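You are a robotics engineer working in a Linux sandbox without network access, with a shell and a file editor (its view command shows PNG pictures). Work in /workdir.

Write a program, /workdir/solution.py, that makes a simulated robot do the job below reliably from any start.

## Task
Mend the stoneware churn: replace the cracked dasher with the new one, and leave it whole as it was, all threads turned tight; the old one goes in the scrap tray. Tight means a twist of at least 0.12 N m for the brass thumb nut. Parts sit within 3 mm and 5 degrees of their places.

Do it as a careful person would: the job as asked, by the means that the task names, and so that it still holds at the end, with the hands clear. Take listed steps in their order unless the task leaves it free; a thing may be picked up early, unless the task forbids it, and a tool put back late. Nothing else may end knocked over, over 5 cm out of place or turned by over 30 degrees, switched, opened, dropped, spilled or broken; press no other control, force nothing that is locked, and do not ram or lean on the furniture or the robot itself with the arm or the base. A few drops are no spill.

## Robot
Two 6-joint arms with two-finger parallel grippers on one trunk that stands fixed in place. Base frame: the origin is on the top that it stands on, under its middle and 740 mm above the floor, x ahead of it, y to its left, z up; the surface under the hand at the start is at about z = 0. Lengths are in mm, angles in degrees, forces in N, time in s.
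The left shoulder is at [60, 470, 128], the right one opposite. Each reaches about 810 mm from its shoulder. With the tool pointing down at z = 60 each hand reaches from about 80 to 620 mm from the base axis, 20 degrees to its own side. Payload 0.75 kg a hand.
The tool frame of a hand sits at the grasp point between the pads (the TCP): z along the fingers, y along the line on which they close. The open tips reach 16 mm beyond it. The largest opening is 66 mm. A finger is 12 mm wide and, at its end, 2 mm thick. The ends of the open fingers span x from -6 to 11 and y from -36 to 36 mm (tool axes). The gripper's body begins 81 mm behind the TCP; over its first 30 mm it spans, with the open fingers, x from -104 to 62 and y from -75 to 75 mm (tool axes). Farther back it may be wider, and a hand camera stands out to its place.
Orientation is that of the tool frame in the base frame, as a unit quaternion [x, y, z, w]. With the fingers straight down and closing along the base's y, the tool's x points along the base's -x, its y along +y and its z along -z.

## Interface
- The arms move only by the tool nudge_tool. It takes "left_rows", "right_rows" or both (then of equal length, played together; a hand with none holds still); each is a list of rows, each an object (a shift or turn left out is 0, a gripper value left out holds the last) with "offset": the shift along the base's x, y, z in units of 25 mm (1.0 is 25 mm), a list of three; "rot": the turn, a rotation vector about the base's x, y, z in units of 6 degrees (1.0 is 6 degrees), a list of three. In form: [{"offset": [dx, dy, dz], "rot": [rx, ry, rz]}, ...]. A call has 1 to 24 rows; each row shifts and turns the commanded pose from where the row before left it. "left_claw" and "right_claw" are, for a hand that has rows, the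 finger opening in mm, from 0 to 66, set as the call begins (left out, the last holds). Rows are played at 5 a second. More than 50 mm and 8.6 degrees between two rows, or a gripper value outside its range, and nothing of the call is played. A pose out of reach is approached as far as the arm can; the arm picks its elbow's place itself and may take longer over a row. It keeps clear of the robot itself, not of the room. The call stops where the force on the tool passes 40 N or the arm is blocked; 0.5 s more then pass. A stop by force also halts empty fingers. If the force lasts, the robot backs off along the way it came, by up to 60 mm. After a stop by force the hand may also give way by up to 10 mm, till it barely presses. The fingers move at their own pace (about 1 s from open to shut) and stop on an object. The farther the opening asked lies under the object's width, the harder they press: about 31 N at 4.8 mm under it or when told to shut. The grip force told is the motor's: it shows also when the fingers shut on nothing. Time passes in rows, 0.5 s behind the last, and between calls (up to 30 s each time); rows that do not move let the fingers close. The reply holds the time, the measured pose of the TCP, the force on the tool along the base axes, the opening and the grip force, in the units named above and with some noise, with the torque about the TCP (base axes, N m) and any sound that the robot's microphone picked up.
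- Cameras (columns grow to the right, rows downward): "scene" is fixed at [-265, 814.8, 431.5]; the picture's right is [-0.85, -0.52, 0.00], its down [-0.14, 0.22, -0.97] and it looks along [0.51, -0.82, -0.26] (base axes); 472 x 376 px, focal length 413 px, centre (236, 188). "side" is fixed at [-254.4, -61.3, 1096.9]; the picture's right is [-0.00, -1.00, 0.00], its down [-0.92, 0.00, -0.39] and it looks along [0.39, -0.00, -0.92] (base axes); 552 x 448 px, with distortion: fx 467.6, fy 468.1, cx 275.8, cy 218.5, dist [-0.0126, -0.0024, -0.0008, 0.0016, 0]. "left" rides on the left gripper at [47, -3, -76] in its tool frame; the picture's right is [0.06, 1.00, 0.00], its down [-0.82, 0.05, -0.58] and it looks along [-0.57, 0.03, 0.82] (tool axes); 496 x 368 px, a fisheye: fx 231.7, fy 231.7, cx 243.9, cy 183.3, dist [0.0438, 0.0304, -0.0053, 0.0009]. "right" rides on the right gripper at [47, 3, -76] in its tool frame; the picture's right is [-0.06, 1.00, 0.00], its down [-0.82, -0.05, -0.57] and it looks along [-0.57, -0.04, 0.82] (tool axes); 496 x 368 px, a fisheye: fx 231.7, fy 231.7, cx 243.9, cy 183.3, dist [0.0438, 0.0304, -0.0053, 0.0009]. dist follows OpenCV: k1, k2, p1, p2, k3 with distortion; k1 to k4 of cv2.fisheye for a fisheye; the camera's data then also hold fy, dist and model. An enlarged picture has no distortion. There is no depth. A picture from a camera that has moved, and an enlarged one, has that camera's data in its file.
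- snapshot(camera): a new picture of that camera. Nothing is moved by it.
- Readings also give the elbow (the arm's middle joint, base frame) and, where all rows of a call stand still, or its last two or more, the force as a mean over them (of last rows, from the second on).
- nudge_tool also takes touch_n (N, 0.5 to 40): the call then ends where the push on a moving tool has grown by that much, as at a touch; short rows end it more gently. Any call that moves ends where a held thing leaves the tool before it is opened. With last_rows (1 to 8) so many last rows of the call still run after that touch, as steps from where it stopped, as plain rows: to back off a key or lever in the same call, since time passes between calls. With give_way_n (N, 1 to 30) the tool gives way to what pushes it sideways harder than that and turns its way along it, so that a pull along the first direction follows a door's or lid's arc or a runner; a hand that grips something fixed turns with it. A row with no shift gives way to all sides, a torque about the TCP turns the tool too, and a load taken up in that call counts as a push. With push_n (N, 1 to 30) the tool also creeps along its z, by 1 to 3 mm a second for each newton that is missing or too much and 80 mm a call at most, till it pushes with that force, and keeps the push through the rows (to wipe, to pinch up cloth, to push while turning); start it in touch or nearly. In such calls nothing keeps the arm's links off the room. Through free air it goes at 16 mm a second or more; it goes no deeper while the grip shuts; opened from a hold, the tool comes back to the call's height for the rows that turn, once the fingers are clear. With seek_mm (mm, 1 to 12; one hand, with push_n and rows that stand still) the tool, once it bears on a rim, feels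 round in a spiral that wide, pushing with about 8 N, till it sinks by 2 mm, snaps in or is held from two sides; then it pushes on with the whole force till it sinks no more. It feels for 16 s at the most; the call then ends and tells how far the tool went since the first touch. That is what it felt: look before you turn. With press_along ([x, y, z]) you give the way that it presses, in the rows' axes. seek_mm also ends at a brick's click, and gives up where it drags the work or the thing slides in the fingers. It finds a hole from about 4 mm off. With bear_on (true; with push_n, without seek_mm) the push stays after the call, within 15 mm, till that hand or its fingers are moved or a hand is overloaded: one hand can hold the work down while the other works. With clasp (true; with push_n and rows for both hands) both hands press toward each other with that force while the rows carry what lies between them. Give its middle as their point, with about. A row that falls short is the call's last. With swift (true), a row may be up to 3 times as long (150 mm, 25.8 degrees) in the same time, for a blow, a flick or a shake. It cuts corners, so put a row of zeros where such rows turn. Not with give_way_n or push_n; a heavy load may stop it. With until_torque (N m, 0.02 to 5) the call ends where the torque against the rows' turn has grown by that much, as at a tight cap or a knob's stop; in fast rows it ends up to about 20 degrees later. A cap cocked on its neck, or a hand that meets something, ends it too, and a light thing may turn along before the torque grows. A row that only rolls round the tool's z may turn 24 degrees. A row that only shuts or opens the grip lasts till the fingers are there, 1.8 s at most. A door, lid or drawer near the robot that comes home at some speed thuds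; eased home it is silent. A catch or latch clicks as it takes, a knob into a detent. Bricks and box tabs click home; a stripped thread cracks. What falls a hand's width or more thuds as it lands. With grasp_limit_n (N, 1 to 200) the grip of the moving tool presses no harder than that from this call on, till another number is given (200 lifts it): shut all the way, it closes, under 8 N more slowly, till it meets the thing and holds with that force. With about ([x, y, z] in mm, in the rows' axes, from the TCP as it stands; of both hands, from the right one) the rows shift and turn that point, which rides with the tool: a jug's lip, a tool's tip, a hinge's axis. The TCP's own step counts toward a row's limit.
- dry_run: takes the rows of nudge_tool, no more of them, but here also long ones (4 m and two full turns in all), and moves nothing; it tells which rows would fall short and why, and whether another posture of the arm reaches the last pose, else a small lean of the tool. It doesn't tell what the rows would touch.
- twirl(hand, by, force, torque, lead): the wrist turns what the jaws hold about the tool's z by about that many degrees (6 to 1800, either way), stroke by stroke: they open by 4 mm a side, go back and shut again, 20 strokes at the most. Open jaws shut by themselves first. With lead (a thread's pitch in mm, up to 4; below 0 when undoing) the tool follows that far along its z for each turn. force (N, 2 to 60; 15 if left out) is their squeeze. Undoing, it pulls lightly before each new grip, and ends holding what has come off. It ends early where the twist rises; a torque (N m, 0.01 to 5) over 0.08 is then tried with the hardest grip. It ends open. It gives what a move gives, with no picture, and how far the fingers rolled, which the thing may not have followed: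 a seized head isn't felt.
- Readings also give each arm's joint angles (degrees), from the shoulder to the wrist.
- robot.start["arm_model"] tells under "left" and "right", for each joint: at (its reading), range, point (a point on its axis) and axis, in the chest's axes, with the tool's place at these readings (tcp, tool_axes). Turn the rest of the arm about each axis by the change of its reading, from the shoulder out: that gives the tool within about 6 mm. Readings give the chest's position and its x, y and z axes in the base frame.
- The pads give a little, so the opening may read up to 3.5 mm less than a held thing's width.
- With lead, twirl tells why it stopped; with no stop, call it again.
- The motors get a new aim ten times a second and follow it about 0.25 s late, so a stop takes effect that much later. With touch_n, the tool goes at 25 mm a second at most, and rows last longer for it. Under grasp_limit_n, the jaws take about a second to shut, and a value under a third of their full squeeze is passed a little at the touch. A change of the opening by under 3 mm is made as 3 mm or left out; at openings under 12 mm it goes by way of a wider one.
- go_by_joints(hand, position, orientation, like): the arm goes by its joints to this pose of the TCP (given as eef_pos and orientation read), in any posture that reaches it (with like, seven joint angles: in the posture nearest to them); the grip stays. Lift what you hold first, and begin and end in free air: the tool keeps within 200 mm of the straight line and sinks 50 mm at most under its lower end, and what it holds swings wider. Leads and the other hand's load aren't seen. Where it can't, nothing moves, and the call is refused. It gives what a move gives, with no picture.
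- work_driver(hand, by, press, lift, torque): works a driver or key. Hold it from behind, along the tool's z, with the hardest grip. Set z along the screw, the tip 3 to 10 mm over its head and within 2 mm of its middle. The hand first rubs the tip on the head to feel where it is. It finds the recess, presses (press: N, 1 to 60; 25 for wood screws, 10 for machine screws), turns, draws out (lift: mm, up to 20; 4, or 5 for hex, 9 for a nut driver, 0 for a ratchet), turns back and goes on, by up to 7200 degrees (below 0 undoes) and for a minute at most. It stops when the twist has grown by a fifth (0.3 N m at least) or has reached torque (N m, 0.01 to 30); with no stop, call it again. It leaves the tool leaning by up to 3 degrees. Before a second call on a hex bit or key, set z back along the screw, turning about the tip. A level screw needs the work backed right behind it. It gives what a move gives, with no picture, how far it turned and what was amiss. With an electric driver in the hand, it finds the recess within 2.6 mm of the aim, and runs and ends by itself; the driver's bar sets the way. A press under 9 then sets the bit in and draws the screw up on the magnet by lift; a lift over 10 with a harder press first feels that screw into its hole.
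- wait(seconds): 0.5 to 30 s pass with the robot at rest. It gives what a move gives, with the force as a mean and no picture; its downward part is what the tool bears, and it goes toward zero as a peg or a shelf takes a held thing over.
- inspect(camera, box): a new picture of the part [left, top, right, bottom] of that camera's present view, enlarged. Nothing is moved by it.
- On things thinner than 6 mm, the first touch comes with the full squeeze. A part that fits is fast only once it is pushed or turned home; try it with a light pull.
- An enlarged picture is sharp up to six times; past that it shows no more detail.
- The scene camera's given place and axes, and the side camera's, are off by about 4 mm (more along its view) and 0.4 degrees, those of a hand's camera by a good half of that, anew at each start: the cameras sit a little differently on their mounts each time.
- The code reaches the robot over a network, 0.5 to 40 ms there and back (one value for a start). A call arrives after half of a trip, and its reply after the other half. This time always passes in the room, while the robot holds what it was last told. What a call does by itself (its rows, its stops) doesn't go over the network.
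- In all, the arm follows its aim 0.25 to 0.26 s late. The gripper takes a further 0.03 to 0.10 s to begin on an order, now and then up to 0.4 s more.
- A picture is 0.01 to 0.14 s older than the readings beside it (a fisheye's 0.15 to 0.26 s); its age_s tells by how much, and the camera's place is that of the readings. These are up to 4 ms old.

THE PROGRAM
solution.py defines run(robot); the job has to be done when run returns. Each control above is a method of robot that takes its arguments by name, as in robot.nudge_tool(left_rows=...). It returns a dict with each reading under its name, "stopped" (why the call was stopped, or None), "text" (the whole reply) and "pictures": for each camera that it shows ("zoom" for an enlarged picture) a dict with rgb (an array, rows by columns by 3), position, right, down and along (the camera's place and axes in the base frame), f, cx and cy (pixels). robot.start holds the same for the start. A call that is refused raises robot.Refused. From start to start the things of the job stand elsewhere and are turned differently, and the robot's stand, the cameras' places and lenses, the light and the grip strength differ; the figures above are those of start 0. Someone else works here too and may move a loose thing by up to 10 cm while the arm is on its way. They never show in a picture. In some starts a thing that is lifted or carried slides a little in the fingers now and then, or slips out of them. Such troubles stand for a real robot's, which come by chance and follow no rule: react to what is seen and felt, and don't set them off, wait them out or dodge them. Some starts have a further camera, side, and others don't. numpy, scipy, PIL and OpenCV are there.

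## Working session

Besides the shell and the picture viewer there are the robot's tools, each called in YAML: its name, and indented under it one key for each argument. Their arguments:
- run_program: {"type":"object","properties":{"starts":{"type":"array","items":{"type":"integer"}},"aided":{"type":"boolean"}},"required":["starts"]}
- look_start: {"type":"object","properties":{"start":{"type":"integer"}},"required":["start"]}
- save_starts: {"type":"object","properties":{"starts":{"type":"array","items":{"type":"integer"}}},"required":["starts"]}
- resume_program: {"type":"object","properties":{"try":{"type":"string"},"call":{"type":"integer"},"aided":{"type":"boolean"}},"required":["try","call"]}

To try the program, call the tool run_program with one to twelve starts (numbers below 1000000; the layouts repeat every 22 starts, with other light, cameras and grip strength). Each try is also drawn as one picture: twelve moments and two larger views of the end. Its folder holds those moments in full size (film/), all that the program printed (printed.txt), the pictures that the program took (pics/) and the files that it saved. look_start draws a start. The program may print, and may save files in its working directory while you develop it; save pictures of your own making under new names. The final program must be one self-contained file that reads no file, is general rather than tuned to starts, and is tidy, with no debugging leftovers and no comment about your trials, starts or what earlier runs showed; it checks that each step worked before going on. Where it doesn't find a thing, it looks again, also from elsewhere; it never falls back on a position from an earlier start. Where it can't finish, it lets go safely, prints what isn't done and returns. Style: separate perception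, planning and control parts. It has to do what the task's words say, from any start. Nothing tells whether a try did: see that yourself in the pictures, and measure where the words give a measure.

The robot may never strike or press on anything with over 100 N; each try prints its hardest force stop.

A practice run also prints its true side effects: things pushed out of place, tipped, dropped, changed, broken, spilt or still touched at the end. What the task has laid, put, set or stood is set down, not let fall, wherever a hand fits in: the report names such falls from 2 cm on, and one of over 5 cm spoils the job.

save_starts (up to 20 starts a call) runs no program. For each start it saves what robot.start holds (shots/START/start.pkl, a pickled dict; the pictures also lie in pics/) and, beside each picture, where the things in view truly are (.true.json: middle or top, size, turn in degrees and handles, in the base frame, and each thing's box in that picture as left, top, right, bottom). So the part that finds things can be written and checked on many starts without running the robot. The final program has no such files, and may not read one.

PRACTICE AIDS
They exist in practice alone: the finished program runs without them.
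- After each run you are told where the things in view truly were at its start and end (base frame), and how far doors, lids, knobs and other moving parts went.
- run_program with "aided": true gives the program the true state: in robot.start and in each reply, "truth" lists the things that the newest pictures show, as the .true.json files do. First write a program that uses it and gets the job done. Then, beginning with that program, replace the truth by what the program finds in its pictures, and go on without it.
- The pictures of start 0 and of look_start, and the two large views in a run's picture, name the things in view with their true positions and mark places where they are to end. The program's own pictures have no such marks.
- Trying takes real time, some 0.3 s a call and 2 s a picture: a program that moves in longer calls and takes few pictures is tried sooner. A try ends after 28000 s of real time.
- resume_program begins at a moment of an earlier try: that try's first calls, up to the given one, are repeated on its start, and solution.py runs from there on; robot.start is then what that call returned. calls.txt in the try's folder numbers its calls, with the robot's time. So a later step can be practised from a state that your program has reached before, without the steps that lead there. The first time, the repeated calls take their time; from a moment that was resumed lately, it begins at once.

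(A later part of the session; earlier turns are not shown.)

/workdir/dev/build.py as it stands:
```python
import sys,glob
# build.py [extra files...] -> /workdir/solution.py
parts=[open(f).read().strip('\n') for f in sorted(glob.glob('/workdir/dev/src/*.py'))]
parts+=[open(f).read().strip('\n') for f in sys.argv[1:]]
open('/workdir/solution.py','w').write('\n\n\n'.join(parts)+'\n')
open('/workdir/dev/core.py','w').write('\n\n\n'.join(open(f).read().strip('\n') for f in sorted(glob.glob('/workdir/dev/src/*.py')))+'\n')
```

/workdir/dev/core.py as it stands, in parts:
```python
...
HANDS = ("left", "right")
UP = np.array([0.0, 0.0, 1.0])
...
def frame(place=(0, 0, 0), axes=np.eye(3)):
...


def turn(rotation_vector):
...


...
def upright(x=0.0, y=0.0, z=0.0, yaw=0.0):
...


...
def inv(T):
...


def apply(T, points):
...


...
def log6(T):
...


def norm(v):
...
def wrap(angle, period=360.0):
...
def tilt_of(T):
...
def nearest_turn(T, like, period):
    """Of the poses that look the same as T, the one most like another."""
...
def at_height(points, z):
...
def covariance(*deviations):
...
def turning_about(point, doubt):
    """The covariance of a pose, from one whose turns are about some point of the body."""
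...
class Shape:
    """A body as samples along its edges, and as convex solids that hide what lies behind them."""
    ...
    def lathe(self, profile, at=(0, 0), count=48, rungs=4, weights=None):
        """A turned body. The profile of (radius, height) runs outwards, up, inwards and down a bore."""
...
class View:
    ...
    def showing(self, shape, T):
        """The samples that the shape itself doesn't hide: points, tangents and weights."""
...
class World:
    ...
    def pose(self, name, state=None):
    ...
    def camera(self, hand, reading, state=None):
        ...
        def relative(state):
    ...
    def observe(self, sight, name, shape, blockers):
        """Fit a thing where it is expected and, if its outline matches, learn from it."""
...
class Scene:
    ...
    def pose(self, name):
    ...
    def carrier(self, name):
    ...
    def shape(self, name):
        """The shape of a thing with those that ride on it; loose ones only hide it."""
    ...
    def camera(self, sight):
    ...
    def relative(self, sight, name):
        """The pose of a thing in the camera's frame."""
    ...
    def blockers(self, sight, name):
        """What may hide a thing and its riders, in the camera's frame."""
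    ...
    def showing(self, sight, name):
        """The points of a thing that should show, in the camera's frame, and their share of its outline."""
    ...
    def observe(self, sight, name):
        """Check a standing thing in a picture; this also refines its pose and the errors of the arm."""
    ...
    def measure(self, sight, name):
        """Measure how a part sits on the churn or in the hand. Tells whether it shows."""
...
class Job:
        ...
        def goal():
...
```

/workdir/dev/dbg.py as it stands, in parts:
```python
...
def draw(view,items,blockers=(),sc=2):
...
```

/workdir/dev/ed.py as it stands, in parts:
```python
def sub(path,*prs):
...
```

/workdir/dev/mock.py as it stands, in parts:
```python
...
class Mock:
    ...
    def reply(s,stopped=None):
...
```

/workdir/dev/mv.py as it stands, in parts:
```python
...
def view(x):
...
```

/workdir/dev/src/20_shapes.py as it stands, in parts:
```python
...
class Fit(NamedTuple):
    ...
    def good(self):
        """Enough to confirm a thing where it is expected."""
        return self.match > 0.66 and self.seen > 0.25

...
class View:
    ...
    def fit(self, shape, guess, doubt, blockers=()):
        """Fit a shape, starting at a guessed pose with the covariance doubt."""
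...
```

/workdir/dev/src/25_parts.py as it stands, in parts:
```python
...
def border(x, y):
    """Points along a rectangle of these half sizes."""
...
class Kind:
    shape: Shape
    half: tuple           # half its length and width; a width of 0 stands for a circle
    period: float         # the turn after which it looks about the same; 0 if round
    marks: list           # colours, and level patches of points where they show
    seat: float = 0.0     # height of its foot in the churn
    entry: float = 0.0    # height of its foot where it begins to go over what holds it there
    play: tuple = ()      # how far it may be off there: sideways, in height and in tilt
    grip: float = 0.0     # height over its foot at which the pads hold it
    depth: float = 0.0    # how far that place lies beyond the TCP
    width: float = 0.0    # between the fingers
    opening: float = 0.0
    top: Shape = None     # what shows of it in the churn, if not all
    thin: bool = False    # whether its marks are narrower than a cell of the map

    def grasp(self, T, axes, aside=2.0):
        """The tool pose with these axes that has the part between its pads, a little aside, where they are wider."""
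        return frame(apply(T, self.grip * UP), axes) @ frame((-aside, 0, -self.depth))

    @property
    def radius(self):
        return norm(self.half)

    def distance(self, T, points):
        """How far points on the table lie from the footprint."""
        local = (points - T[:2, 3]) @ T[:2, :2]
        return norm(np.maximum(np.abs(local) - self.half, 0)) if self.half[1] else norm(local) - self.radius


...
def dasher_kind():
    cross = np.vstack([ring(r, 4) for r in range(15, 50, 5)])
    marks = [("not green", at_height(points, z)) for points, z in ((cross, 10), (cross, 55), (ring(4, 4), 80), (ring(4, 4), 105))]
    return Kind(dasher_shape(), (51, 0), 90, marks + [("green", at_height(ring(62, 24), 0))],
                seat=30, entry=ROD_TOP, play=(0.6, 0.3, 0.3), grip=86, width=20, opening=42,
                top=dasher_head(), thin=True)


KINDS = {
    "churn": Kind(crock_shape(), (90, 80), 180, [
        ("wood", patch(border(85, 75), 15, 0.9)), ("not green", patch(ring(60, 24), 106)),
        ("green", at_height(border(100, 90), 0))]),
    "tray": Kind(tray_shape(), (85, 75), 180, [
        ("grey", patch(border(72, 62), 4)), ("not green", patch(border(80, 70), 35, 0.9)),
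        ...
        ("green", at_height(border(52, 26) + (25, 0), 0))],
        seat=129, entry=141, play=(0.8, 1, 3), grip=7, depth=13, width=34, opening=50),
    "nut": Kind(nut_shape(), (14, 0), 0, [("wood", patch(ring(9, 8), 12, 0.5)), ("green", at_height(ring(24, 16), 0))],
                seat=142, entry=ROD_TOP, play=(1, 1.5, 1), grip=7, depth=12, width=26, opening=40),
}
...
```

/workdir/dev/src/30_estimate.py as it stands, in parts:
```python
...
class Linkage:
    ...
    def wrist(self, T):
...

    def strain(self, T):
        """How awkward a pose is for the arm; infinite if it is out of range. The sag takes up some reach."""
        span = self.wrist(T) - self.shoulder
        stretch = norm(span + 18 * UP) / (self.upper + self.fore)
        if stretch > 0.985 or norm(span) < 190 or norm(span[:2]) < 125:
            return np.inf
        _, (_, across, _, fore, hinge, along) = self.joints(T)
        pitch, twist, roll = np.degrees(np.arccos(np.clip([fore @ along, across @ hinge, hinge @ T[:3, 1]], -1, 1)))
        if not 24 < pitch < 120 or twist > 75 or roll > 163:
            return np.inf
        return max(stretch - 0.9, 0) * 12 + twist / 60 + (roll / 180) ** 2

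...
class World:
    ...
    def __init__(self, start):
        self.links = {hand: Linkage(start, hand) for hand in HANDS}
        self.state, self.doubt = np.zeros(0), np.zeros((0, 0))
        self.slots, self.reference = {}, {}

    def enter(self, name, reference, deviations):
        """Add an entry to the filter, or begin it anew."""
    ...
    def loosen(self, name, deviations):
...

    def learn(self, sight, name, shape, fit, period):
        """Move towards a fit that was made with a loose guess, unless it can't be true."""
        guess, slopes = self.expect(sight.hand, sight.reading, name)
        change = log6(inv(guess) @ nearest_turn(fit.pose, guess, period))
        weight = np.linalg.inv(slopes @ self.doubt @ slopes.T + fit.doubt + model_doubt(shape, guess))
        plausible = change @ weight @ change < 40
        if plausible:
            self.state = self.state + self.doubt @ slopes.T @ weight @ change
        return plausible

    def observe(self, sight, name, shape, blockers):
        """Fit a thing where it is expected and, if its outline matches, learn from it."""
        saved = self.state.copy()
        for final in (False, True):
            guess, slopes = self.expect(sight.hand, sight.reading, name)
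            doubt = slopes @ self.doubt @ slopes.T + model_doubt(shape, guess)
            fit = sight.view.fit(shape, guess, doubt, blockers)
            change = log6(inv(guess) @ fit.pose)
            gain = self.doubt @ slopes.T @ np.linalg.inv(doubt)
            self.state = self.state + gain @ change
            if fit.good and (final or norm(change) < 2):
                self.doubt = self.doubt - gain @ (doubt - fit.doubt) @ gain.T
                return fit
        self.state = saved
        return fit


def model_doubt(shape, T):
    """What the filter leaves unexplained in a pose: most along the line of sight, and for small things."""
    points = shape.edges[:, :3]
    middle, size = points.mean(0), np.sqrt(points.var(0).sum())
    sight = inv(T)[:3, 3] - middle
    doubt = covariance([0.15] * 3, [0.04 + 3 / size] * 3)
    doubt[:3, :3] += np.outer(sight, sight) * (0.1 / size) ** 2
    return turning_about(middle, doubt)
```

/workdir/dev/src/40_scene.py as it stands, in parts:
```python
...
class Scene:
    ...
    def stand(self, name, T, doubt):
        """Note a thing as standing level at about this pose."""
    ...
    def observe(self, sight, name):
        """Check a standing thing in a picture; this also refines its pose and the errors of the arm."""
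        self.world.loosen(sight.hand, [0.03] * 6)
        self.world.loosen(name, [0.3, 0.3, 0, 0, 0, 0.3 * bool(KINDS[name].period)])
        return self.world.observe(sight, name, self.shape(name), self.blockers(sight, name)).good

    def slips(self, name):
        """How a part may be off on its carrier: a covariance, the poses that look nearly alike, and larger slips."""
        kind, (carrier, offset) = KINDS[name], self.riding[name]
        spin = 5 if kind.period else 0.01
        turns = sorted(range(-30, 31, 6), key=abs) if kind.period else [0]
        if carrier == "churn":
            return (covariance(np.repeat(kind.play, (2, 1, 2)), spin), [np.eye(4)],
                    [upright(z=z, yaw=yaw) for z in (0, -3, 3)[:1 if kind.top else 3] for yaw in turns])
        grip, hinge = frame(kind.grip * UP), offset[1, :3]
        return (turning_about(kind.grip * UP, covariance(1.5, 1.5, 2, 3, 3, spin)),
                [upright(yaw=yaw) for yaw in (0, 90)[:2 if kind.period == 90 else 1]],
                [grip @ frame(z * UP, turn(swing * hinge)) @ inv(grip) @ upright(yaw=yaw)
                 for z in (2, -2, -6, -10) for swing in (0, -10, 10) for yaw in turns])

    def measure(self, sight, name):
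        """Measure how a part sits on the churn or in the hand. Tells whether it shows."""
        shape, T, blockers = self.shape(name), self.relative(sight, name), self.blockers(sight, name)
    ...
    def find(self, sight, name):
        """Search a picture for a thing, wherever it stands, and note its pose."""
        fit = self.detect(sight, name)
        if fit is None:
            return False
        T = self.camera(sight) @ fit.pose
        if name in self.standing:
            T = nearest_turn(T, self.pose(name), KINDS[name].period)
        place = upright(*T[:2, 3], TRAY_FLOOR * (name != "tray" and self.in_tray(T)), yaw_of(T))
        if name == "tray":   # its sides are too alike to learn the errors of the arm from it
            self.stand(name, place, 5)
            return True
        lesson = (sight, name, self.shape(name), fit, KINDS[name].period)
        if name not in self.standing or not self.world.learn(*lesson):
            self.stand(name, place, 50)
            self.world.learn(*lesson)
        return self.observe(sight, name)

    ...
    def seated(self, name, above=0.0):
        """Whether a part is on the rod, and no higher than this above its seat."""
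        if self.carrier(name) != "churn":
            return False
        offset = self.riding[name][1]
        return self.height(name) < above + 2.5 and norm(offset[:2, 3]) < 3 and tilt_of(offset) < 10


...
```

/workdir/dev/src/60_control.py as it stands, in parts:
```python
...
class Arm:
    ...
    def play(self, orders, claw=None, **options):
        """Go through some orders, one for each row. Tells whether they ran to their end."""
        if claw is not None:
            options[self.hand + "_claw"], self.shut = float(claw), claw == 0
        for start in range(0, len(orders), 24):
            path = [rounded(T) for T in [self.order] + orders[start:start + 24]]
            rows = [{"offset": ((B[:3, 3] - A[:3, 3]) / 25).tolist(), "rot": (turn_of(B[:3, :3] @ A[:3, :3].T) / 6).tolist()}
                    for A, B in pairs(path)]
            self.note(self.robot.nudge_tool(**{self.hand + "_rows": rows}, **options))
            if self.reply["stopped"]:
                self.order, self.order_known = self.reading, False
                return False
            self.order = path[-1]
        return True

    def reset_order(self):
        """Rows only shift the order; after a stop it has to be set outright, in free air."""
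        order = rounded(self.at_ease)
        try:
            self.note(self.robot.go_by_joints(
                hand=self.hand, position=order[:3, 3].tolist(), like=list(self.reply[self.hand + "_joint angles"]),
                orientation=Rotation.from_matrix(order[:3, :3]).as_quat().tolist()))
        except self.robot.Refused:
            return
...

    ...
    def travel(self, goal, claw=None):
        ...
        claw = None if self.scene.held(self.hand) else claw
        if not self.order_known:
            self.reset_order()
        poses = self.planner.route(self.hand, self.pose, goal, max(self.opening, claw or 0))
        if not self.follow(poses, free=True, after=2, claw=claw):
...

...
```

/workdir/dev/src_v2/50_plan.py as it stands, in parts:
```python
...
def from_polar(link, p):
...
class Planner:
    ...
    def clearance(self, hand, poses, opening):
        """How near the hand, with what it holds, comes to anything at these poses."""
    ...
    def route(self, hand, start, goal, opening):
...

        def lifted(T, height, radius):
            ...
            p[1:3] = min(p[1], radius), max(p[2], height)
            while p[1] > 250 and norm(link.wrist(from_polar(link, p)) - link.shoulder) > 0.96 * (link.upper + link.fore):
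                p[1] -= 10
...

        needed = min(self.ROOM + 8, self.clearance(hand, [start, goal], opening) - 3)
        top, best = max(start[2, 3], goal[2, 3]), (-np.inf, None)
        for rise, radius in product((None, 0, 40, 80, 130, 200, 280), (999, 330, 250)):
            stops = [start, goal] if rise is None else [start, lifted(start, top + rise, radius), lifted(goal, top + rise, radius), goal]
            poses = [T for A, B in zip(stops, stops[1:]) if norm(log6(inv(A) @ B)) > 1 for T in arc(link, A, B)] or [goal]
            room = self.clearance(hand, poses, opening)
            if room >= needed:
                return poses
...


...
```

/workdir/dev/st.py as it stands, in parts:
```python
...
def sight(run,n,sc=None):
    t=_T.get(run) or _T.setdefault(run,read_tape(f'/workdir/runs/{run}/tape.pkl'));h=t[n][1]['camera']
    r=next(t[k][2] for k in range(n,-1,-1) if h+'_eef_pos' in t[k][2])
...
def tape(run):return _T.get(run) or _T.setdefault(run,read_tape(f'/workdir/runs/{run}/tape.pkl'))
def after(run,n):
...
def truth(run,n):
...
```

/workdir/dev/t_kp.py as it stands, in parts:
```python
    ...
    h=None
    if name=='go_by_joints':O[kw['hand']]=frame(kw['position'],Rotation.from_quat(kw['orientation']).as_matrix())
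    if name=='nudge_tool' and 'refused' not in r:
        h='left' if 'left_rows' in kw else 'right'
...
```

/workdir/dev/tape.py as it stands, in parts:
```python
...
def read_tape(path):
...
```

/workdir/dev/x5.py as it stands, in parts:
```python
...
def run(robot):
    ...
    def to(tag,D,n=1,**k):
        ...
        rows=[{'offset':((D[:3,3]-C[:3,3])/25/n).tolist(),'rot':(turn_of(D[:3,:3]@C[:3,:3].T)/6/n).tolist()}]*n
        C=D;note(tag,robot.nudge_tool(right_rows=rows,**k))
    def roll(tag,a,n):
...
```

```bash
cd /workdir/dev; export OMP_NUM_THREADS=1 OPENBLAS_NUM_THREADS=1; python /workdir/tools/l.py 023_start23 283 297 | cut -c1-150; python - <<'E'
from st import *
import glob,re,collections
C=collections.Counter()
for run in sorted(glob.glob('/workdir/runs/02[0-3]*')):
    t=read_tape(run+'/tape.pkl')
    for n,(name,kw,r) in enumerate(t):
        if name in('nudge_tool','go_by_joints') and 'text' in r:
            x=r['text'].split('\n')[0] if True else ''
            k=re.sub(r'-?\d+(\.\d+)?','#',r['text'].split('t:')[0])[:260]
            C[k]+=1
for k,v in C.most_common(40):print(v,repr(k))
E
```

```text
283  r relax <[221.9 99.4 211.6]|-102 t20.6> F [5 19 6] Tz -0.02 op 19.6
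284  r s5.0 <[221.9 99.3 210.7]|-102 t21.0> [6 23 6] gap 41.1 [-0.2 0.1] lag 5.9 push -16
285  r s5.0 <[221.8 98.8 214.2]|-102 t21.7> [4 18 4] gap 37.6 [-0.1 0.6] lag 7.4 push -14
286  r s5.0 <[221.7 98.6 215.7]|-102 t21.7> [-4 -16 -9] gap 36.1 [0 0.8] lag 10.9 push 0
287  r s5.0 <[221.7 99.1 222.6]|-102 t21.6> [-6 -23 -11] gap 29.2 [0 0.4] lag 0.0 push 1
288  r s5.0 <[221.8 98.2 226.7]|-102 t21.4> [-6 -22 -11] gap 25.1 [-0.2 1.3] lag 0.9 push 1
289  r s5.0 <[221.2 98.7 231.6]|-102 t21.6> [-6 -22 -11] gap 20.1 [0.4 0.7] lag 0.0 push 0
290  r s5.0 <[221.4 99 235.9]|-102 t21.5> [-6 -22 -12] gap 15.9 [0.3 0.4] lag 0.7 push 1
291  r s5.0 <[221.4 98 239.6]|-102 t21.4> [-6 -22 -12] gap 12.2 [0.3 1.4] lag 2.0 push 1
292  r s5.0 <[222.6 99 246.1]|-102 t21.9> [-5 -20 -10] gap 5.7 [-0.9 0.4] lag 0.0 push -1
292 > regard right churn <[221.5 96.2 262.5]|-105 t30.0>
293  r travel <[221.9 93.4 242]|-87 t18.7> F [-1 -10 -3] Tz 0.01 op 19.6
294 # observe churn False m 0.75 s 0.15 <[221.8 95.7 -0]|-95 t0.4> d [0 0 0 0 0 0] 
294 # find churn False m 0.54 s 0.17 <[221.8 95.7 -0]|-95 t0.4> d [0 0 0 0 0 0] 
294 ! regard Trouble("the churn doesn't show where it was")
294 ! bring Trouble("the churn doesn't show where it was")
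294 > recover new dasher
294 > withdraw right
295  r relax <[223.3 87.2 239.9]|-113 t17.4> F [-1 -6 5] Tz 0.00 op 19.6
296  r s9.0 <[209.9 88 227.3]|-136 t16.8> [6 18 4] gap 27.7 [13.3 -0.9] lag 21.7 push -13
297 REFUSED nudge_tool row 1 steps farther than a row can; nothing moved
297 ! withdraw Refused('row 1 steps farther than a row can; nothing moved')
297 ! recover Refused('row 1 steps farther than a row can; nothing moved')
297 > recover new dasher
297 > withdraw right
3387 ''
```

```bash
cd /workdir/dev; export OMP_NUM_THREADS=1 OPENBLAS_NUM_THREADS=1; python - <<'E'
from st import *
import glob,re,collections
t=tape('023_start23');print(t[293][2]['text']);print(t[293][2].keys(),len(t[293][1]['right_rows']))
C=collections.Counter();ex={}
for run in sorted(glob.glob('/workdir/runs/0[12]*')):
    try:t=read_tape(run+'/tape.pkl')
    except Exception as e:continue
    for n,(name,kw,r) in enumerate(t):
        if name in('nudge_tool','go_by_joints') and 'text' in r:
            for l in r['text'].split('\n'):
                if not re.match(r'(t|left_\w+|right_\w+|left_joint angles|right_joint angles|chest \w+|truth):',l):
                    k=re.sub(r'-?\d+(\.\d+)?','#',l)[:230];C[k]+=1;ex[k]=(run[-11:],n,r['stopped'])
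for k,v in C.most_common(30):print(v,repr(k),ex[k])
E
```

```text
t: 435.2
left_eef_pos: [316.3, 459.7, 330.5]
left_orientation: [0.039, 0.999, 0.023, -0.017]
left_force: [0.5, -0.2, 0.0]
left_wrist_torque: [0.01, 0.02, -0.02]
left_opening: 66.0
left_grip_force: 0.1
left_joint angles: [4.3, -15.1, 0.0, 86.3, -2.8, 110.8, -1.2]
left_elbow: [38.9, 472.1, 432.9]
right_eef_pos: [221.8, 89.7, 239.8]
right_orientation: [0.716, -0.682, -0.058, -0.136]
right_force: [-1.2, -9.6, -3.2]
right_wrist_torque: [0.21, 0.0, 0.01]
right_opening: 19.6
right_grip_force: 30.9
right_joint angles: [74.4, 46.7, 0.0, 15.5, -1.5, 100.9, -18.9]
right_elbow: [130.0, -221.0, 291.0]
right hand out of reach, approached as far as the arm can: row 5 (row 5: the arm is stretched; short by 3.0 mm and 5.0 degrees)
right joints allow a turn about the tool's z of: [190.0, -150.0]
chest position: [0.0, -0.1, 128.1]
chest axes: [[1.0, 0.0, 0.0], [0.0, 1.0, 0.0], [0.0, 0.0, 1.0]]
dict_keys(['stopped', 'text', 't', 'left_eef_pos', 'left_orientation', 'left_force', 'left_wrist_torque', 'left_opening', 'left_grip_force', 'left_joint angles', 'left_elbow', 'right_eef_pos', 'right_orientation', 'right_force', 'right_wrist_torque', 'right_opening', 'right_grip_force', 'right_joint angles', 'right_elbow', 'right hand out of reach, approached as far as the arm can', "right joints allow a turn about the tool's z of", 'chest position', 'chest axes', 'truth', 'pictures']) 20
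2470 "right joints allow a turn about the tool's z of: [#, #]" ('023_start26', 839, None)
2326 "left joints allow a turn about the tool's z of: [#, #]" ('023_start26', 27, None)
1295 'left_mean force: [#, #, #]' ('023_start26', 839, None)
1295 'right_mean force: [#, #, #]' ('023_start26', 839, None)
106 'stops so far: #, the hardest at # N' ('021_start15', 222, None)
5 'stopped in row # (right hand): the torque grew by the amount asked; the commanded pose is now the measured one' ('023_start26', 822, 'stopped in row 10 (right hand): the torque grew by the amount asked; the commanded pose is now the measured one')
2 'right hand out of reach, approached as far as the arm can: row # (row #: the arm is stretched; short by # mm and # degrees)' ('023_start23', 295, None)
1 'stopped in row # (right hand): the held thing left the tool; the commanded pose is now the measured one' ('/017_start4', 134, 'stopped in row 6 (right hand): the held thing left the tool; the commanded pose is now the measured one')
1 'heard: thud' ('/017_start4', 138, None)
1 'stopped in row # (left hand): the held thing left the tool; the commanded pose is now the measured one' ('/020_start2', 106, 'stopped in row 1 (left hand): the held thing left the tool; the commanded pose is now the measured one')
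1 'stopped in row # (right hand): the force on the tool passed its limit at # N (the readings are from after the stop); the commanded pose is now the measured one' ('021_start15', 88, 'stopped in row 1 (right hand): the force on the tool passed its limit at 47 N (the readings are from after the stop); the commanded pose is now the measured one')
1 'stopped in row # (left hand): the torque grew by the amount asked; the commanded pose is now the measured one' ('/021_start5', 443, 'stopped in row 17 (left hand): the torque grew by the amount asked; the commanded pose is now the measured one')
```

```bash
cd /workdir/dev; cp -r src src_v3; export OMP_NUM_THREADS=1 OPENBLAS_NUM_THREADS=1; python - <<'E'
from ed import sub
sub('src/20_shapes.py',
('''        """Enough to confirm a thing where it is expected."""
        return self.match > 0.66 and self.seen > 0.25''','''        """Enough to confirm a thing where it is expected; the less of it shows, the better that has to match."""
        return self.match > 0.66 + 0.8 * max(0.25 - self.seen, 0) and self.seen > 0.08'''))
sub('src/25_parts.py',
('grip: float = 0.0     # height over its foot at which the pads hold it','grip: float = 0.0     # height over its foot at which the fingers work on it'),
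('("green", at_height(border(100, 90), 0))]),\n    "tray"','("green", at_height(border(100, 90), 0))], grip=145),\n    "tray"'),
('play=(0.6, 0.3, 0.3)','play=(1.2, 0.4, 0.3)'),('play=(0.8, 1, 3)','play=(1.2, 1, 3)'),('play=(1, 1.5, 1)','play=(1.2, 1.5, 1)'))
sub('src/30_estimate.py',
('''    def strain(self, T):
        """How awkward a pose is for the arm; infinite if it is out of range. The sag takes up some reach."""
        span = self.wrist(T) - self.shoulder
        stretch = norm(span + 18 * UP) / (self.upper + self.fore)
''','''    def stretch(self, T):
        """The share of the arm's length that a pose needs. The sag takes up some of it."""
        return norm(self.wrist(T) - self.shoulder + 18 * UP) / (self.upper + self.fore)

    def strain(self, T):
        """How awkward a pose is for the arm; infinite if it is out of range."""
        span, stretch = self.wrist(T) - self.shoulder, self.stretch(T)
'''),
('''        self.slots, self.reference = {}, {}
''','''        self.slots, self.reference = {}, {}
        self.postures = {}   # of the arms, at their last pictures
'''),
('''    def learn(self, sight''','''    def follow_posture(self, hand, reading):
        """The errors of the joints change a little with the posture."""
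        angles = self.links[hand].angles(reading)
        change = norm(wrap(angles - self.postures.get(hand, angles)))
        self.loosen(hand, [0.03 + 0.001 * change] * 6)
        self.postures[hand] = angles

    def learn(self, sight'''),
('fit.doubt + model_doubt(shape, guess))','fit.doubt + model_doubt(name, guess))'),
('slopes.T + model_doubt(shape, guess)','slopes.T + model_doubt(name, guess)'),
('def learn(self, sight, name, shape, fit, period):','def learn(self, sight, name, fit):'),
('nearest_turn(fit.pose, guess, period))','nearest_turn(fit.pose, guess, KINDS[name].period))'),
(('def model_doubt','    return turning_about(middle, doubt)'),'''def model_doubt(name, T):
    """What the filter leaves unexplained in a pose: most along the line of sight, and for small things."""
    pivot, size = KINDS[name].grip * UP, np.sqrt(KINDS[name].shape.edges[:, :3].var(0).sum())
    sight = inv(T)[:3, 3] - pivot
    doubt = covariance([0.15] * 3, [0.3 + 3 / size] * 3)
    doubt[:3, :3] += np.outer(sight, sight) * (0.1 / size) ** 2
'''))
E
tail -12 src/30_estimate.py; cat ed.py
```

```text
                return fit
        self.state = saved
        return fit


def model_doubt(name, T):
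    """What the filter leaves unexplained in a pose: most along the line of sight, and for small things."""
    pivot, size = KINDS[name].grip * UP, np.sqrt(KINDS[name].shape.edges[:, :3].var(0).sum())
    sight = inv(T)[:3, 3] - pivot
    doubt = covariance([0.15] * 3, [0.3 + 3 / size] * 3)
    doubt[:3, :3] += np.outer(sight, sight) * (0.1 / size) ** 2
    return turning_about(middle, doubt)
def sub(path,*prs):
    s=open(path).read()
    for a,b in prs:
        if isinstance(a,tuple):a=s[s.index(a[0]):s.index(a[1],s.index(a[0])+1) if a[1] else None]
        assert s.count(a)==1,(path,a,s.count(a));s=s.replace(a,b)
    open(path,'w').write(s)
```

```bash
cd /workdir/dev; export OMP_NUM_THREADS=1 OPENBLAS_NUM_THREADS=1; python - <<'E'
from ed import sub
sub('src/40_scene.py',
('''        self.world.loosen(sight.hand, [0.03] * 6)
''','''        self.world.follow_posture(sight.hand, sight.reading)
'''),
('''        lesson = (sight, name, self.shape(name), fit, KINDS[name].period)
        if name not in self.standing or not self.world.learn(*lesson):
            self.stand(name, place, 50)
            self.world.learn(*lesson)
''','''        self.world.follow_posture(sight.hand, sight.reading)
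        if name not in self.standing or not self.world.learn(sight, name, fit):
            self.stand(name, place, 50)
            self.world.learn(sight, name, fit)
'''),
('norm(offset[:2, 3]) < 3 and','norm(offset[:2, 3]) < 4.5 and'))
sub('src/50_plan.py',
('''            while p[1] > 250 and norm(link.wrist(from_polar(link, p)) - link.shoulder) > 0.96 * (link.upper + link.fore):''',
'''            while p[1] > 250 and link.stretch(from_polar(link, p)) > 0.97:'''),
('''        top, best = max(start[2, 3], goal[2, 3]), (-np.inf, None)
''','''        reach = max(0.98, link.stretch(start), link.stretch(goal)) + 0.003
        top, best = max(start[2, 3], goal[2, 3]), (-np.inf, None)
'''),
('''            room = self.clearance(hand, poses, opening)
            if room >= needed''','''            room = self.clearance(hand, poses, opening) if max(map(link.stretch, poses)) < reach else -np.inf
            if room >= needed'''))
sub('src/60_control.py',
('''            if self.reply["stopped"]:''','''            if self.reply["stopped"] or "out of reach" in self.reply["text"]:'''),
('''        """Rows only shift the order; after a stop it has to be set outright, in free air."""
        order''','''        """Rows only shift the order; at the start and after a stop it has to be set outright."""
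        if self.order_known:
            return
        order'''),
('''        if not self.order_known:
            self.reset_order()
        poses''','''        self.reset_order()
        poses'''))
E
python build.py; cat mock.py | head -80; cat t_meas.py rec_meas.py
```

```text
# mock.py layouts... : runs the job's logic on a crude arm with blind (always right) vision
import sys,pickle,time,traceback
import core
from core import *
from lay import tr
from t_fric import tape
from tape_lib import _unpack
np.set_printoptions(precision=1,suppress=True,linewidth=200)
START=_unpack(tape('012_start0')[0][2])
TN={'churn':'stoneware churn','tray':'scrap tray','new dasher':'new dasher','leaflet':'leaflet'}
class Mock:
    class Refused(Exception):pass
    def __init__(s):
        s.start=START;s.L={h:Linkage(START,h) for h in HANDS};s.t=0;s.n=0;s.pics=0
        s.q={h:frame(START[h+'_eef_pos'],Rotation.from_quat(START[h+'_orientation']).as_matrix()) for h in HANDS};s.C=dict(s.q);s.op={h:66. for h in HANDS};s.nut=0.;s.tz=0;s.fz=0
    def reply(s,stopped=None):
        s.n+=1;r={'stopped':stopped,'t':s.t}
        for h in HANDS:r.update({h+'_eef_pos':s.q[h][:3,3].tolist(),h+'_orientation':Rotation.from_matrix(s.q[h][:3,:3]).as_quat().tolist(),h+'_opening':s.op[h],h+'_force':[0,0,s.fz],h+'_wrist_torque':[0,0,s.tz],h+'_joint angles':[0]*7})
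        return r
    def settle(s,h):
        L=s.L[h];m,w=L.slack(s.C[h]);e=wrap(L.angles(s.C[h])-L.angles(s.q[h]));s.q[h]=L.bent(s.C[h],-np.clip(e,m-w,m+w))
    def go_by_joints(s,hand,position,orientation,like):
        s.C[hand]=frame(position,Rotation.from_quat(orientation).as_matrix());s.settle(hand);s.t+=1;return s.reply()
    def nudge_tool(s,**k):
        h='left' if 'left_rows' in k else 'right';rows=k[h+'_rows'];assert 1<=len(rows)<=24;sc=JOB.scene;s.t+=.5;stopped=None;s.fz=0
        if h+'_claw' in k:
            c=k[h+'_claw'];s.op[h]=c;s.tz=0
            if c<1:
                for n in sc.names():
                    if KINDS[n].width and norm(apply(sc.pose(n),KINDS[n].grip*UP)-apply(s.q[h],KINDS[n].depth*UP))<5:s.op[h]=KINDS[n].width-.7
        for r in rows:
            o,w=25*np.array(r['offset']),6*np.array(r['rot']);assert norm(o)<=50 and (norm(w)<=8.6 or norm(w)<=24 and norm(np.cross(w,s.C[h][:3,2]))<.1),(o,w)
            a=polar(s.L[h],s.q[h])[3];s.C[h]=frame(s.C[h][:3,3]+o,turn(w)@s.C[h][:3,:3]);s.settle(h);s.t+=.2
            assert s.L[h].strain(s.q[h])<np.inf or abs(polar(s.L[h],s.q[h])[3])>150 or print('  strain',polar(s.L[h],s.q[h])) is None
            if abs(s.op[h]-25.3)<.1 and sc.carrier('nut')=='churn':
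                s.nut=min(s.nut+(polar(s.L[h],s.q[h])[3]-a)/360,6);s.tz=max(0,-s.nut*360*.02)
                if s.tz>k.get('until_torque',9):stopped='torque';s.C[h]=s.q[h];break
        n=sc.held(h)
        if n:
            P=s.q[h]@sc.riding[n][1];near=norm((P-sc.pose('churn'))[:2,3])<20
            floor=KINDS[n].seat+6*(n=='nut') if near else 4*(norm((P-sc.pose('tray'))[:2,3])<50)
            if P[2,3]<floor:s.q[h]=raised(s.q[h],floor-P[2,3]);s.fz=5+3*(floor-P[2,3])
        return s.reply(stopped)
def sight(s,name=None):
    s.robot.pics+=1;return Sight(s.hand,s.reading,s.opening,s.lens)
Arm.sight=sight
for n in('observe','measure','find'):setattr(Scene,n,lambda *a,**k:True)
def survey(job):
    global JOB;JOB=job;sc=job.scene;t=tr(I);old=pickle.load(open(f'scenes/{I}.pkl','rb'))[0];sc.room,sc.table=old.room,old.table
    for n,k in TN.items():sc.stand(n,upright(*t[k]['centre'][:2],0,t[k]['yaw']) if k in t else old.pose(n),1)
    for n in('old dasher','lid','crank','nut'):sc.ride(n,'churn',upright(z=KINDS[n].seat))
    for h,a in job.arms.items():a.travel(job.planner.station(h),claw=66)
Job.survey=survey
_th=Job.take_hold
def th(s,arm,name,g):
    p=polar(arm.link,g);OUT.append('%s:%s r%d/%d/%d'%(name.replace(' dasher',''),arm.hand[0],p[1],p[3],round(p[4])));return _th(s,arm,name,g)
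Job.take_hold=th
if __name__=='__main__':
  for I in map(int,sys.argv[1:]):
    m=Mock();t0=time.time();OUT=[]
    try:run(m)
    except Exception:print(traceback.format_exc()[-700:])
    print(I,'sim %.0fs calls %d pics %d cpu %.0fs'%(m.t,m.n,m.pics,time.time()-t0),*OUT,flush=True)
# all recorded measure() calls, with the present code: as they were, and after a random slip
import pickle,glob,sys,time,collections
from core import *
np.set_printoptions(precision=1,suppress=True,linewidth=220)
class S(Scene):
    def __init__(s,x,G):
        s.x=x;s.riding={x['name']:(x['carrier'],x['mount']@G if x['carrier'] in HANDS else G)};s.G=G;s.o=s.riding[x['name']][1]
    def relative(s,*a):return s.G
    def blockers(s,*a):return s.x['blockers']
    def result(s):return s.G@inv(s.o)@s.riding[s.x['name']][1]
rng=np.random.default_rng(0);res=collections.defaultdict(list)
for f in sorted(glob.glob('/workdir/dev/meas/02*')):
    for x in pickle.load(open(f,'rb')):
        if x['name']=='stud':continue
        v=View.__new__(View);vars(v).update(x['view']);v.smooth=cv2.GaussianBlur(v.rgb.astype(np.float32),(0,0),0.7)
        k=KINDS[x['name']];T=x['T'];held=x['carrier'] in HANDS;gs=[x['before']]
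        if held and x['ok']:
            ax=(inv(T)@inv(x['mount']))[:3,1];P=frame(k.grip*UP)
            gs.append(T@P@frame((*rng.normal(size=2),rng.uniform(0,12 if k.period==90 else 4)),turn(ax*rng.normal()*6))@inv(P)@upright(yaw=rng.normal()*10*bool(k.period)))
        for i,G in enumerate(gs):
            s=S(x,G);t0=time.time();ok=s.measure(Sight('left',0,0,v),x['name']);e=log6(inv(T)@nearest_turn(s.result(),T,k.period))
            good=norm(e[:2])<1 and abs(e[2])<1.5 and norm(e[3:5])<2 and abs(e[5])<2
            res[x['name'][-6:],held,i].append((good and ok,not good and ok,time.time()-t0))
            if not(good and ok) :print(f[-14:-4],x['n'],x['name'],held,i,x['ok'],ok,e)
for k,v in sorted(res.items()):print(k,len(v),np.mean(v,0).round(2).tolist())
# rec_meas.py RUN: record every measure() of a run: picture, result, blockers
import sys,os,types,pickle,shutil
run=sys.argv[1];d=f'/tmp/rp_{run}';os.makedirs(d,exist_ok=True);os.chdir(d)
m=types.ModuleType('sol');sys.modules['sol']=m;g=m.__dict__
exec(compile(open(f'/workdir/runs/{run}/solution.py').read(),'solution.py','exec'),g)
out=[];f=g['Scene'].measure
def measure(s,sight,name,*a):
    before=s.relative(sight,name);r=f(s,sight,name,*a)
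    out.append(dict(n=g['TAPE'].n,name=name,carrier=s.carrier(name),ok=r,before=before,T=s.relative(sight,name),blockers=s.blockers(sight,name),view={k:v for k,v in vars(sight.view).items() if k!='smooth'},mount=s.world.pose(sight.hand+' camera')))
    return r
g['Scene'].measure=measure
g['TAPE']=g['Tape'](None,run,None)
try:g['_run'](g['TAPE'])
except g['TapeEnd']:pass
os.makedirs('/workdir/dev/meas',exist_ok=True);pickle.dump(out,open(f'/workdir/dev/meas/{run}.pkl','wb'));print(run,len(out))
```

```bash
cd /workdir/dev; export OMP_NUM_THREADS=1 OPENBLAS_NUM_THREADS=1; for r in 021_start5 022_start31 022_start37 023_start23 023_start26; do echo $r; python /workdir/tools/l.py $r 0 2000 'fit_on \w+ nut' | cut -c1-80; done; python /workdir/tools/l.py 023_start23 160 173 . 1| cut -c1-200; cat t_bias.py
```

```text
021_start5
382 > fit_on left nut
022_start31
324 > fit_on left nut
022_start37
391 > fit_on right nut
023_start23
842 > fit_on left nut
863 > fit_on left nut
887 > fit_on left nut
914 > fit_on left nut
940 > fit_on left nut
962 > fit_on left nut
023_start26
759 > fit_on right nut
160  r s22.0 <[212.1 93.5 140.3]|-104 t28.8> [-1 -1 -7] gap 134.9 [0.5 0.4] lag 11.8 push -2
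161  r s22.0 <[212.5 93.1 163.4]|-104 t29.5> [0 -2 -8] gap 111.8 [0.1 0.8] lag 0.0 push -2
162  r s22.0 <[212.8 93 184.5]|-105 t29.5> [1 -1 -8] gap 90.7 [-0.2 0.8] lag 0.0 push -1
163  r s22.0 <[212 93 206.5]|-104 t29.4> [1 -2 -8] gap 68.7 [0.6 0.8] lag 0.0 push -2
164  r s22.0 <[211.9 92.9 228.3]|-104 t29.7> [-4 -18 -8] gap 47.0 [0.7 0.9] lag 0.0 push -1
165  r s22.0 <[213.3 93.7 249.7]|-104 t29.7> [-4 -18 -9] gap 25.5 [-0.7 0.2] lag 0.0 push 0
166  r s15.3 <[211.8 94.3 264.9]|-104 t29.9> [-5 -19 -11] gap 10.4 [0.8 -0.4] lag 0.0 push 1
167  r pause <[211.8 94.5 265.2]|-104 t29.9> F [-5 -18 -10] Tz -0.09 op 19.6
168 # measure old dasher False m 0.49 s 0.68 <[213.5 91.2 176.8]|-94 t0.6> d [0 0 0 0 0 0] off <[46.5 -1 75.2]|-13 t30.2> TRUE(167) [215, 104] z[176, 288] yaw -85.0 tilt 1
168 ! lift Trouble("the old dasher doesn't show where it should")
168 ! bring Trouble("the old dasher doesn't show where it should")
168 > recover old dasher
168 > withdraw right
169  r relax <[211.2 93.4 265.7]|-104 t29.6> F [0 -1 0] Tz 0.00 op 19.6
169 > locate old dasher
170 # measure old dasher False m 0.47 s 0.79 <[212.8 89.6 177.4]|-94 t0.8> d [0 0 0 0 0 0] off <[46.5 -1 75.2]|-13 t30.2> TRUE(169) [215, 103] z[177, 289] yaw -85.0 tilt 1
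170 > bring old dasher table
170 > set_down right old dasher <[380 50 0]|0 t0.0> None
171  r travel <[379.5 52.8 136.5]|-116 t30.4> F [2 4 5] Tz -0.06 op 19.6
172 # measure old dasher False m 0.48 s 0.76 <[379.8 50.4 48.1]|-105 t0.3> d [0 0 0 0 0 0] off <[46.5 -1 75.2]|-13 t30.2> TRUE(171) [386, 58] z[48, 161] yaw -97.0 tilt 1
173  r s25.0 <[379 52.4 110.2]|-116 t30.4> [-1 -1 2] gap 21.8 [0.5 0.5] lag 0.0 push -4
# t_bias.py RUN...: believed minus true place of the held part against the churn, while it hovers over it
import sys;from st import *
np.set_printoptions(precision=1,suppress=True,linewidth=200)
TN={'churn':'stoneware churn','new dasher':'new dasher','old dasher':'cracked dasher','lid':'wooden churn lid','crank':'red churn crank','nut':'brass thumb nut'}
for run in sys.argv[1:]:
    t=tape(run);c=None;groups=[];key=None;pics=0
    for n in range(40,len(t)-1):
        tr={x['name']:x for x in t[n][2].get('truth') or []};c=tr.get(TN['churn'],c)
        if t[n][0]!='nudge_tool':pics+=1;continue
        sc=after(run,n);h='left' if 'left_rows' in t[n][1] else 'right';part=sc.held(h)
        if part not in('new dasher','nut','lid') or TN[part] not in tr or not c or 'new dasher' not in sc.riding:continue
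        a=tr[TN[part]];P=sc.pose(part);C=sc.pose('churn');mid={'nut':6,'lid':14,'new dasher':55}[part]
        rel=apply(P,mid*UP)-apply(C,(P[2,3]+mid)*UP)
        if norm(rel[:2])>6 or not (153 if part!='lid' else 131)<P[2,3]<172:continue
        if (part,pics)!=key:key=(part,pics);groups.append([part,n,[]])
        groups[-1][2].append(rel[:2]-(np.array(a['centre'][:2])-c['centre'][:2]))
    print(run,*['%s@%d%s'%(p[:3],n,np.mean(e,0)) for p,n,e in groups if len(e)>2])
```

```bash
cd /workdir/dev; export OMP_NUM_THREADS=1 OPENBLAS_NUM_THREADS=1; cat > t_aim.py <<'E'
# the nut's aim if the crank is measured in the picture of regard, and the churn observed again
from st import *
np.set_printoptions(precision=1,suppress=True,linewidth=200)
for run,ns in (('021_start5',[382]),('022_start31',[324]),('022_start37',[391]),('023_start23',[842,863,887,914,940,962]),('023_start26',[759])):
    t=tape(run)
    for n0 in ns:
        n=next(k for k in range(n0+1,n0+9) if t[k][0]=='snapshot');sc=after(run,n);s=sight(run,n,sc)
        if not hasattr(sc,'loose'):sc.loose=set()
        ok=sc.measure(s,'crank');C=sc.pose('churn');c=apply(sc.pose('crank'),7*UP)-apply(C,136*UP)
        E=[];ch=None
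        for k in range(n+1,n+14):
            if k>=len(t)-1 or t[k][0]!='nudge_tool':continue
            tr={x['name']:x for x in t[k][2].get('truth') or []};s2=after(run,k)
            if s2.carrier('nut') not in HANDS or 'brass thumb nut' not in tr:continue
            P=s2.pose('nut');rel=apply(P,6*UP)-apply(s2.pose('churn'),(P[2,3]+6)*UP)
            if 153<P[2,3]<168:E.append(rel[:2]-(np.array(tr['brass thumb nut']['centre'][:2])-truth(run,k)['stoneware churn']['centre'][:2]))
        b=np.mean(E,0) if E else np.zeros(2)*np.nan
        print(run,n,ok,'bias',b,len(E),'crank at',c,'tilt %.1f'%tilt_of(sc.pose('crank')),'left',b-c[:2],'seen %.2f'%sc.showing(s,'crank')[1])
E
python t_aim.py
```

```text
021_start5 385 True bias [ 1.  -0.5] 7 crank at [ 0.2 -0.5  0.6] tilt 5.9 left [0.8 0.1] seen 0.57
022_start31 326 True bias [1.8 0.4] 7 crank at [ 0.7 -1.   0.7] tilt 6.4 left [1.1 1.4] seen 0.60
022_start37 393 True bias [-0.7  0.6] 4 crank at [-1.2  0.9  1.3] tilt 5.1 left [ 0.4 -0.3] seen 0.47
023_start23 844 True bias [1.7 1.3] 6 crank at [2.  0.4 0.6] tilt 5.6 left [-0.3  0.9] seen 0.52
023_start23 865 True bias [2.3 1.6] 7 crank at [2.2 0.5 0.5] tilt 6.0 left [0.1 1.2] seen 0.85
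023_start23 889 True bias [1.9 1. ] 8 crank at [2.3 0.6 0.6] tilt 6.1 left [-0.4  0.4] seen 0.72
023_start23 916 True bias [2.4 1.5] 7 crank at [2.1 0.2 0.4] tilt 6.0 left [0.3 1.3] seen 0.46
023_start23 942 True bias [1.8 1.5] 4 crank at [2.3 0.2 0.4] tilt 6.3 left [-0.5  1.3] seen 0.79
023_start23 964 True bias [1.9 1.3] 5 crank at [2.3 0.1 0.5] tilt 6.4 left [-0.4  1.2] seen 0.71
023_start26 761 True bias [ 0.6 -1.5] 8 crank at [ 0.2 -2.1  1.1] tilt 6.3 left [0.5 0.6] seen 0.88
```

```bash
cd /workdir/dev; export OMP_NUM_THREADS=1 OPENBLAS_NUM_THREADS=1; cat >> t_aim.py <<'E'
        K=sc.pose('crank');print('    in crank frame',K[:2,:2].T@(b-c[:2]),'axis leans',K[:2,:2].T@K[:2,2]*10)
        stud=Shape().lathe([(0, 142), (3, 142), (3, 152), (2.1, 153), (0, 153)], count=12, rungs=6, weights=[0, 1, 1])
        T=sc.relative(s,'churn')@upright(*(inv(C)[:3,:3]@c)[:2]);bl=sc.blockers(s,'churn')
        f=s.view.fit(stud,T,covariance(1,1,.3,.01,.01,.01),bl);P=sc.camera(s)@f.pose
        print('    stud m %.2f s %.2f'%(f.match,f.seen),'left',b-(apply(P,150*UP)-apply(C,150*UP))[:2])
E
python t_aim.py | grep -v bias
```

```text
    in crank frame [-0.3  0.7] axis leans [ 1.  -0.3]
    stud m 0.00 s 0.00 left [0.8 0.1]
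    in crank frame [-1.6  0.7] axis leans [1.1 0.1]
    stud m 0.00 s 0.00 left [1.1 1.4]
    in crank frame [-0.4 -0.3] axis leans [0.9 0. ]
    stud m 0.00 s 0.00 left [ 0.4 -0.3]
    in crank frame [-0.9 -0.4] axis leans [1.  0.1]
    stud m 0.67 s 1.00 left [-0.5  0.7]
    in crank frame [-1.1  0. ] axis leans [1.  0.2]
    stud m 0.00 s 0.00 left [0.1 1.1]
    in crank frame [-0.4 -0.4] axis leans [1.  0.2]
    stud m 0.00 s 0.00 left [-0.4  0.4]
    in crank frame [-1.3  0.2] axis leans [1. 0.]
    stud m 0.00 s 0.00 left [0.3 1.3]
    in crank frame [-1.3 -0.6] axis leans [1.1 0.1]
    stud m 0.80 s 1.00 left [-0.8  1.1]
    in crank frame [-1.2 -0.5] axis leans [1.1 0.1]
    stud m 0.84 s 1.00 left [-0.5  1.1]
    in crank frame [-0.8  0.1] axis leans [1.1 0.2]
    stud m 0.00 s 0.00 left [0.5 0.6]
```

```bash
cd /workdir/dev; export OMP_NUM_THREADS=1 OPENBLAS_NUM_THREADS=1; python - <<'E'
from ed import sub
sub('src/40_scene.py',
(('''        grip, hinge = frame(kind.grip''','''    def measure'''),'''        grip, hinge = frame(kind.grip * UP), offset[1, :3]
        moves = [*product([0], (2, -2, -6, -10), (0, -10, 10)), *product((-5, 5), (0, -5), [0])]
        return (turning_about(kind.grip * UP, covariance(1.5, 1.5, 2, 3, 3, spin)),
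                [upright(yaw=yaw) for yaw in (0, 90)[:2 if kind.period == 90 else 1]],
                [grip @ frame(side * np.cross(hinge, UP) + z * UP, turn(swing * hinge)) @ inv(grip) @ upright(yaw=yaw)
                 for side, z, swing in moves for yaw in turns])

'''))
E
python build.py; python - <<'E'
from st import *
import time
np.set_printoptions(precision=1,suppress=True,linewidth=200)
run='023_start23'
for n in (168,170,172):
    sc=after(run,n);s=sight(run,n,sc);b=sc.pose('old dasher');t0=time.time();ok=sc.measure(s,'old dasher');print(n,ok,log6(inv(b)@sc.pose('old dasher')),time.time()-t0, s.view.fit(sc.shape('old dasher'),sc.relative(s,'old dasher'),np.eye(6),sc.blockers(s,'old dasher')).match)
E
```

```text
168 True [-10.2   0.6   0.3  -0.2  -1.    8.9] 3.213127851486206 0.9193723621885665
170 True [-10.2   0.6   0.3  -0.2  -1.    9. ] 3.307762384414673 0.9004814330563952
172 True [-10.1   0.6   0.4  -0.2  -0.8   8.9] 3.6179511547088623 0.7683472077740208
```

```bash
cd /workdir/dev; python /workdir/tools/l.py 023_start23 140 160 . 1| cut -c1-220
```

```text
140  l s3.0 <[320.2 310.4 38.3]|160 t0.3> [1 -2 4] gap 8.5 [0.8 -0.9] lag 0.0 push -1
141  l s3.0 <[320.7 309.8 35.2]|161 t0.3> [0 -1 7] gap 5.5 [0.3 -0.3] lag 0.0 push 1
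142  l s3.0 <[320.9 309.8 34.5]|161 t0.6> [-2 0 21] gap 4.7 [0.1 -0.3] lag 2.2 push 15
142 > let_go left lid
143  l relax <[320.9 309.7 34.5]|160 t0.6> F [-5 2 1] Tz -0.01 op 45.2
144  l let_go <[319.4 310.7 90.7]|160 t0.2> F [0 -1 -7] Tz -0.05 op 64.4
145 # observe lid m 0.98 s 0.92 <[319.9 310.8 0.1]|-46 t0.0> d [-0.9 0.3 0.1 0 0 0] TRUE(144) [313, 323] z[0, 28] yaw -46.0 tilt 0
145 < attempt
145 > attempt step old dasher
145 > bring old dasher tray
146  l travel <[327.7 445.8 328.1]|175 t0.1> F [-6 -1 -8] Tz 0.04 op 64.4
146 > take_hold right old dasher <[213.5 92.4 116.9]|-105 t30.0>
146 > regard right churn <[206.3 65.9 164.5]|-105 t30.0> 42
148  r travel <[193.4 16.6 159]|-105 t29.3> F [-2 -10 -1] Tz 0.00 op 42.0
149 # observe churn m 0.75 s 0.73 <[213.7 91.4 -0.1]|-94 t0.1> d [-0.4 0.5 0 0 0 0.8] TRUE(148) [216, 102] z[0, 153] yaw -94.0 tilt 0
149 < regard sight
150  r travel <[206.7 65.2 163]|-105 t29.5> F [-3 -14 -4] Tz 0.04 op 42.0
151  r s25.0 <[209.4 77.3 141.2]|-105 t29.5> [-4 -13 -1] gap 29.2 [0.9 1.5] lag 0.0 push 0
152  r s17.5 <[212.2 86.8 127.1]|-105 t30.3> [-2 -15 -2] gap 12.0 [0.2 0.2] lag 0.0 push -0
153  r s7.2 <[213.4 91 120.4]|-105 t30.3> [-3 -14 -1] gap 4.0 [0.1 -0] lag 0.0 push -0
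154  r s3.5 <[214 93.1 118.1]|-105 t30.3> [-4 -13 -1] gap 0.9 [-0.1 -0.7] lag 0.4 push -0
155  r relax <[212.6 93.8 118.3]|-105 t30.3> F [-1 -4 1] Tz 0.02 op 20.4
155 > lift right old dasher
156  r s4.0 <[212.3 92.4 118.1]|-105 t29.8> [-2 -6 -6] gap 137.2 [0.3 1.5] lag 4.2 push -4
157  r s4.0 <[212.3 92.9 122.1]|-105 t29.7> [-3 -8 -5] gap 133.1 [0.3 1] lag 0.0 push -4
158  r s4.0 <[212.2 92.5 122.6]|-105 t29.5> [-2 -3 -6] gap 132.6 [0.4 1.4] lag 3.5 push -3
159  r s4.0 <[212.5 93.3 124.8]|-105 t29.6> [-2 -7 -7] gap 130.4 [0.1 0.6] lag 5.3 push -2
160  r s22.0 <[212.1 93.5 140.3]|-104 t28.8> [-1 -1 -7] gap 134.9 [0.5 0.4] lag 11.8 push -2
```

```bash
cd /workdir/dev; export OMP_NUM_THREADS=1 OPENBLAS_NUM_THREADS=1; python - <<'E'
from st import *
import time
np.set_printoptions(precision=1,suppress=True,linewidth=200)
run='023_start23';t=tape(run)
last=[k for k in range(149) if t[k][0] in('snapshot',) and t[k][1]['camera']=='right'][-1];print(last)
sc=after(run,148);s0=sight(run,last);s=sight(run,149,sc)
sc.world.postures={'right':sc.world.links['right'].angles(s0.reading)}
ims=[]
b=sc.relative(s,'churn');ims.append(draw(s.view,[(sc.shape('churn'),b)],sc.blockers(s,'churn')))
sc.world.follow_posture('right',s.reading);f=sc.world.observe(s,'churn',sc.shape('churn'),sc.blockers(s,'churn'));a=sc.relative(s,'churn')
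print(f.match,f.seen,apply(inv(b)@a,[0,0,116])-[0,0,116],log6(inv(b)@a),log6(inv(a)@f.pose))
ims.append(draw(s.view,[(sc.shape('churn'),a)],sc.blockers(s,'churn')))
f=s.view.fit(sc.shape('churn'),b,covariance(6,6,6,2,2,2),sc.blockers(s,'churn'));print(f.match,apply(inv(b)@f.pose,[0,0,116])-[0,0,116],log6(inv(b)@f.pose))
ims.append(draw(s.view,[(sc.shape('churn'),f.pose)],sc.blockers(s,'churn')))
cv2.imwrite('/workdir/view/a.png',np.hstack(ims[1:])[:,:,::-1])
E
```

```text
31Traceback (most recent call last):
  File "<stdin>", line 10, in <module>
  File "/workdir/dev/core.py", line 735, in observe
    doubt = slopes @ self.doubt @ slopes.T + model_doubt(name, guess)
                                             ~~~~~~~~~~~^^^^^^^^^^^^^
  File "/workdir/dev/core.py", line 753, in model_doubt
    return turning_about(middle, doubt)
                         ^^^^^^
NameError: name 'middle' is not defined
```

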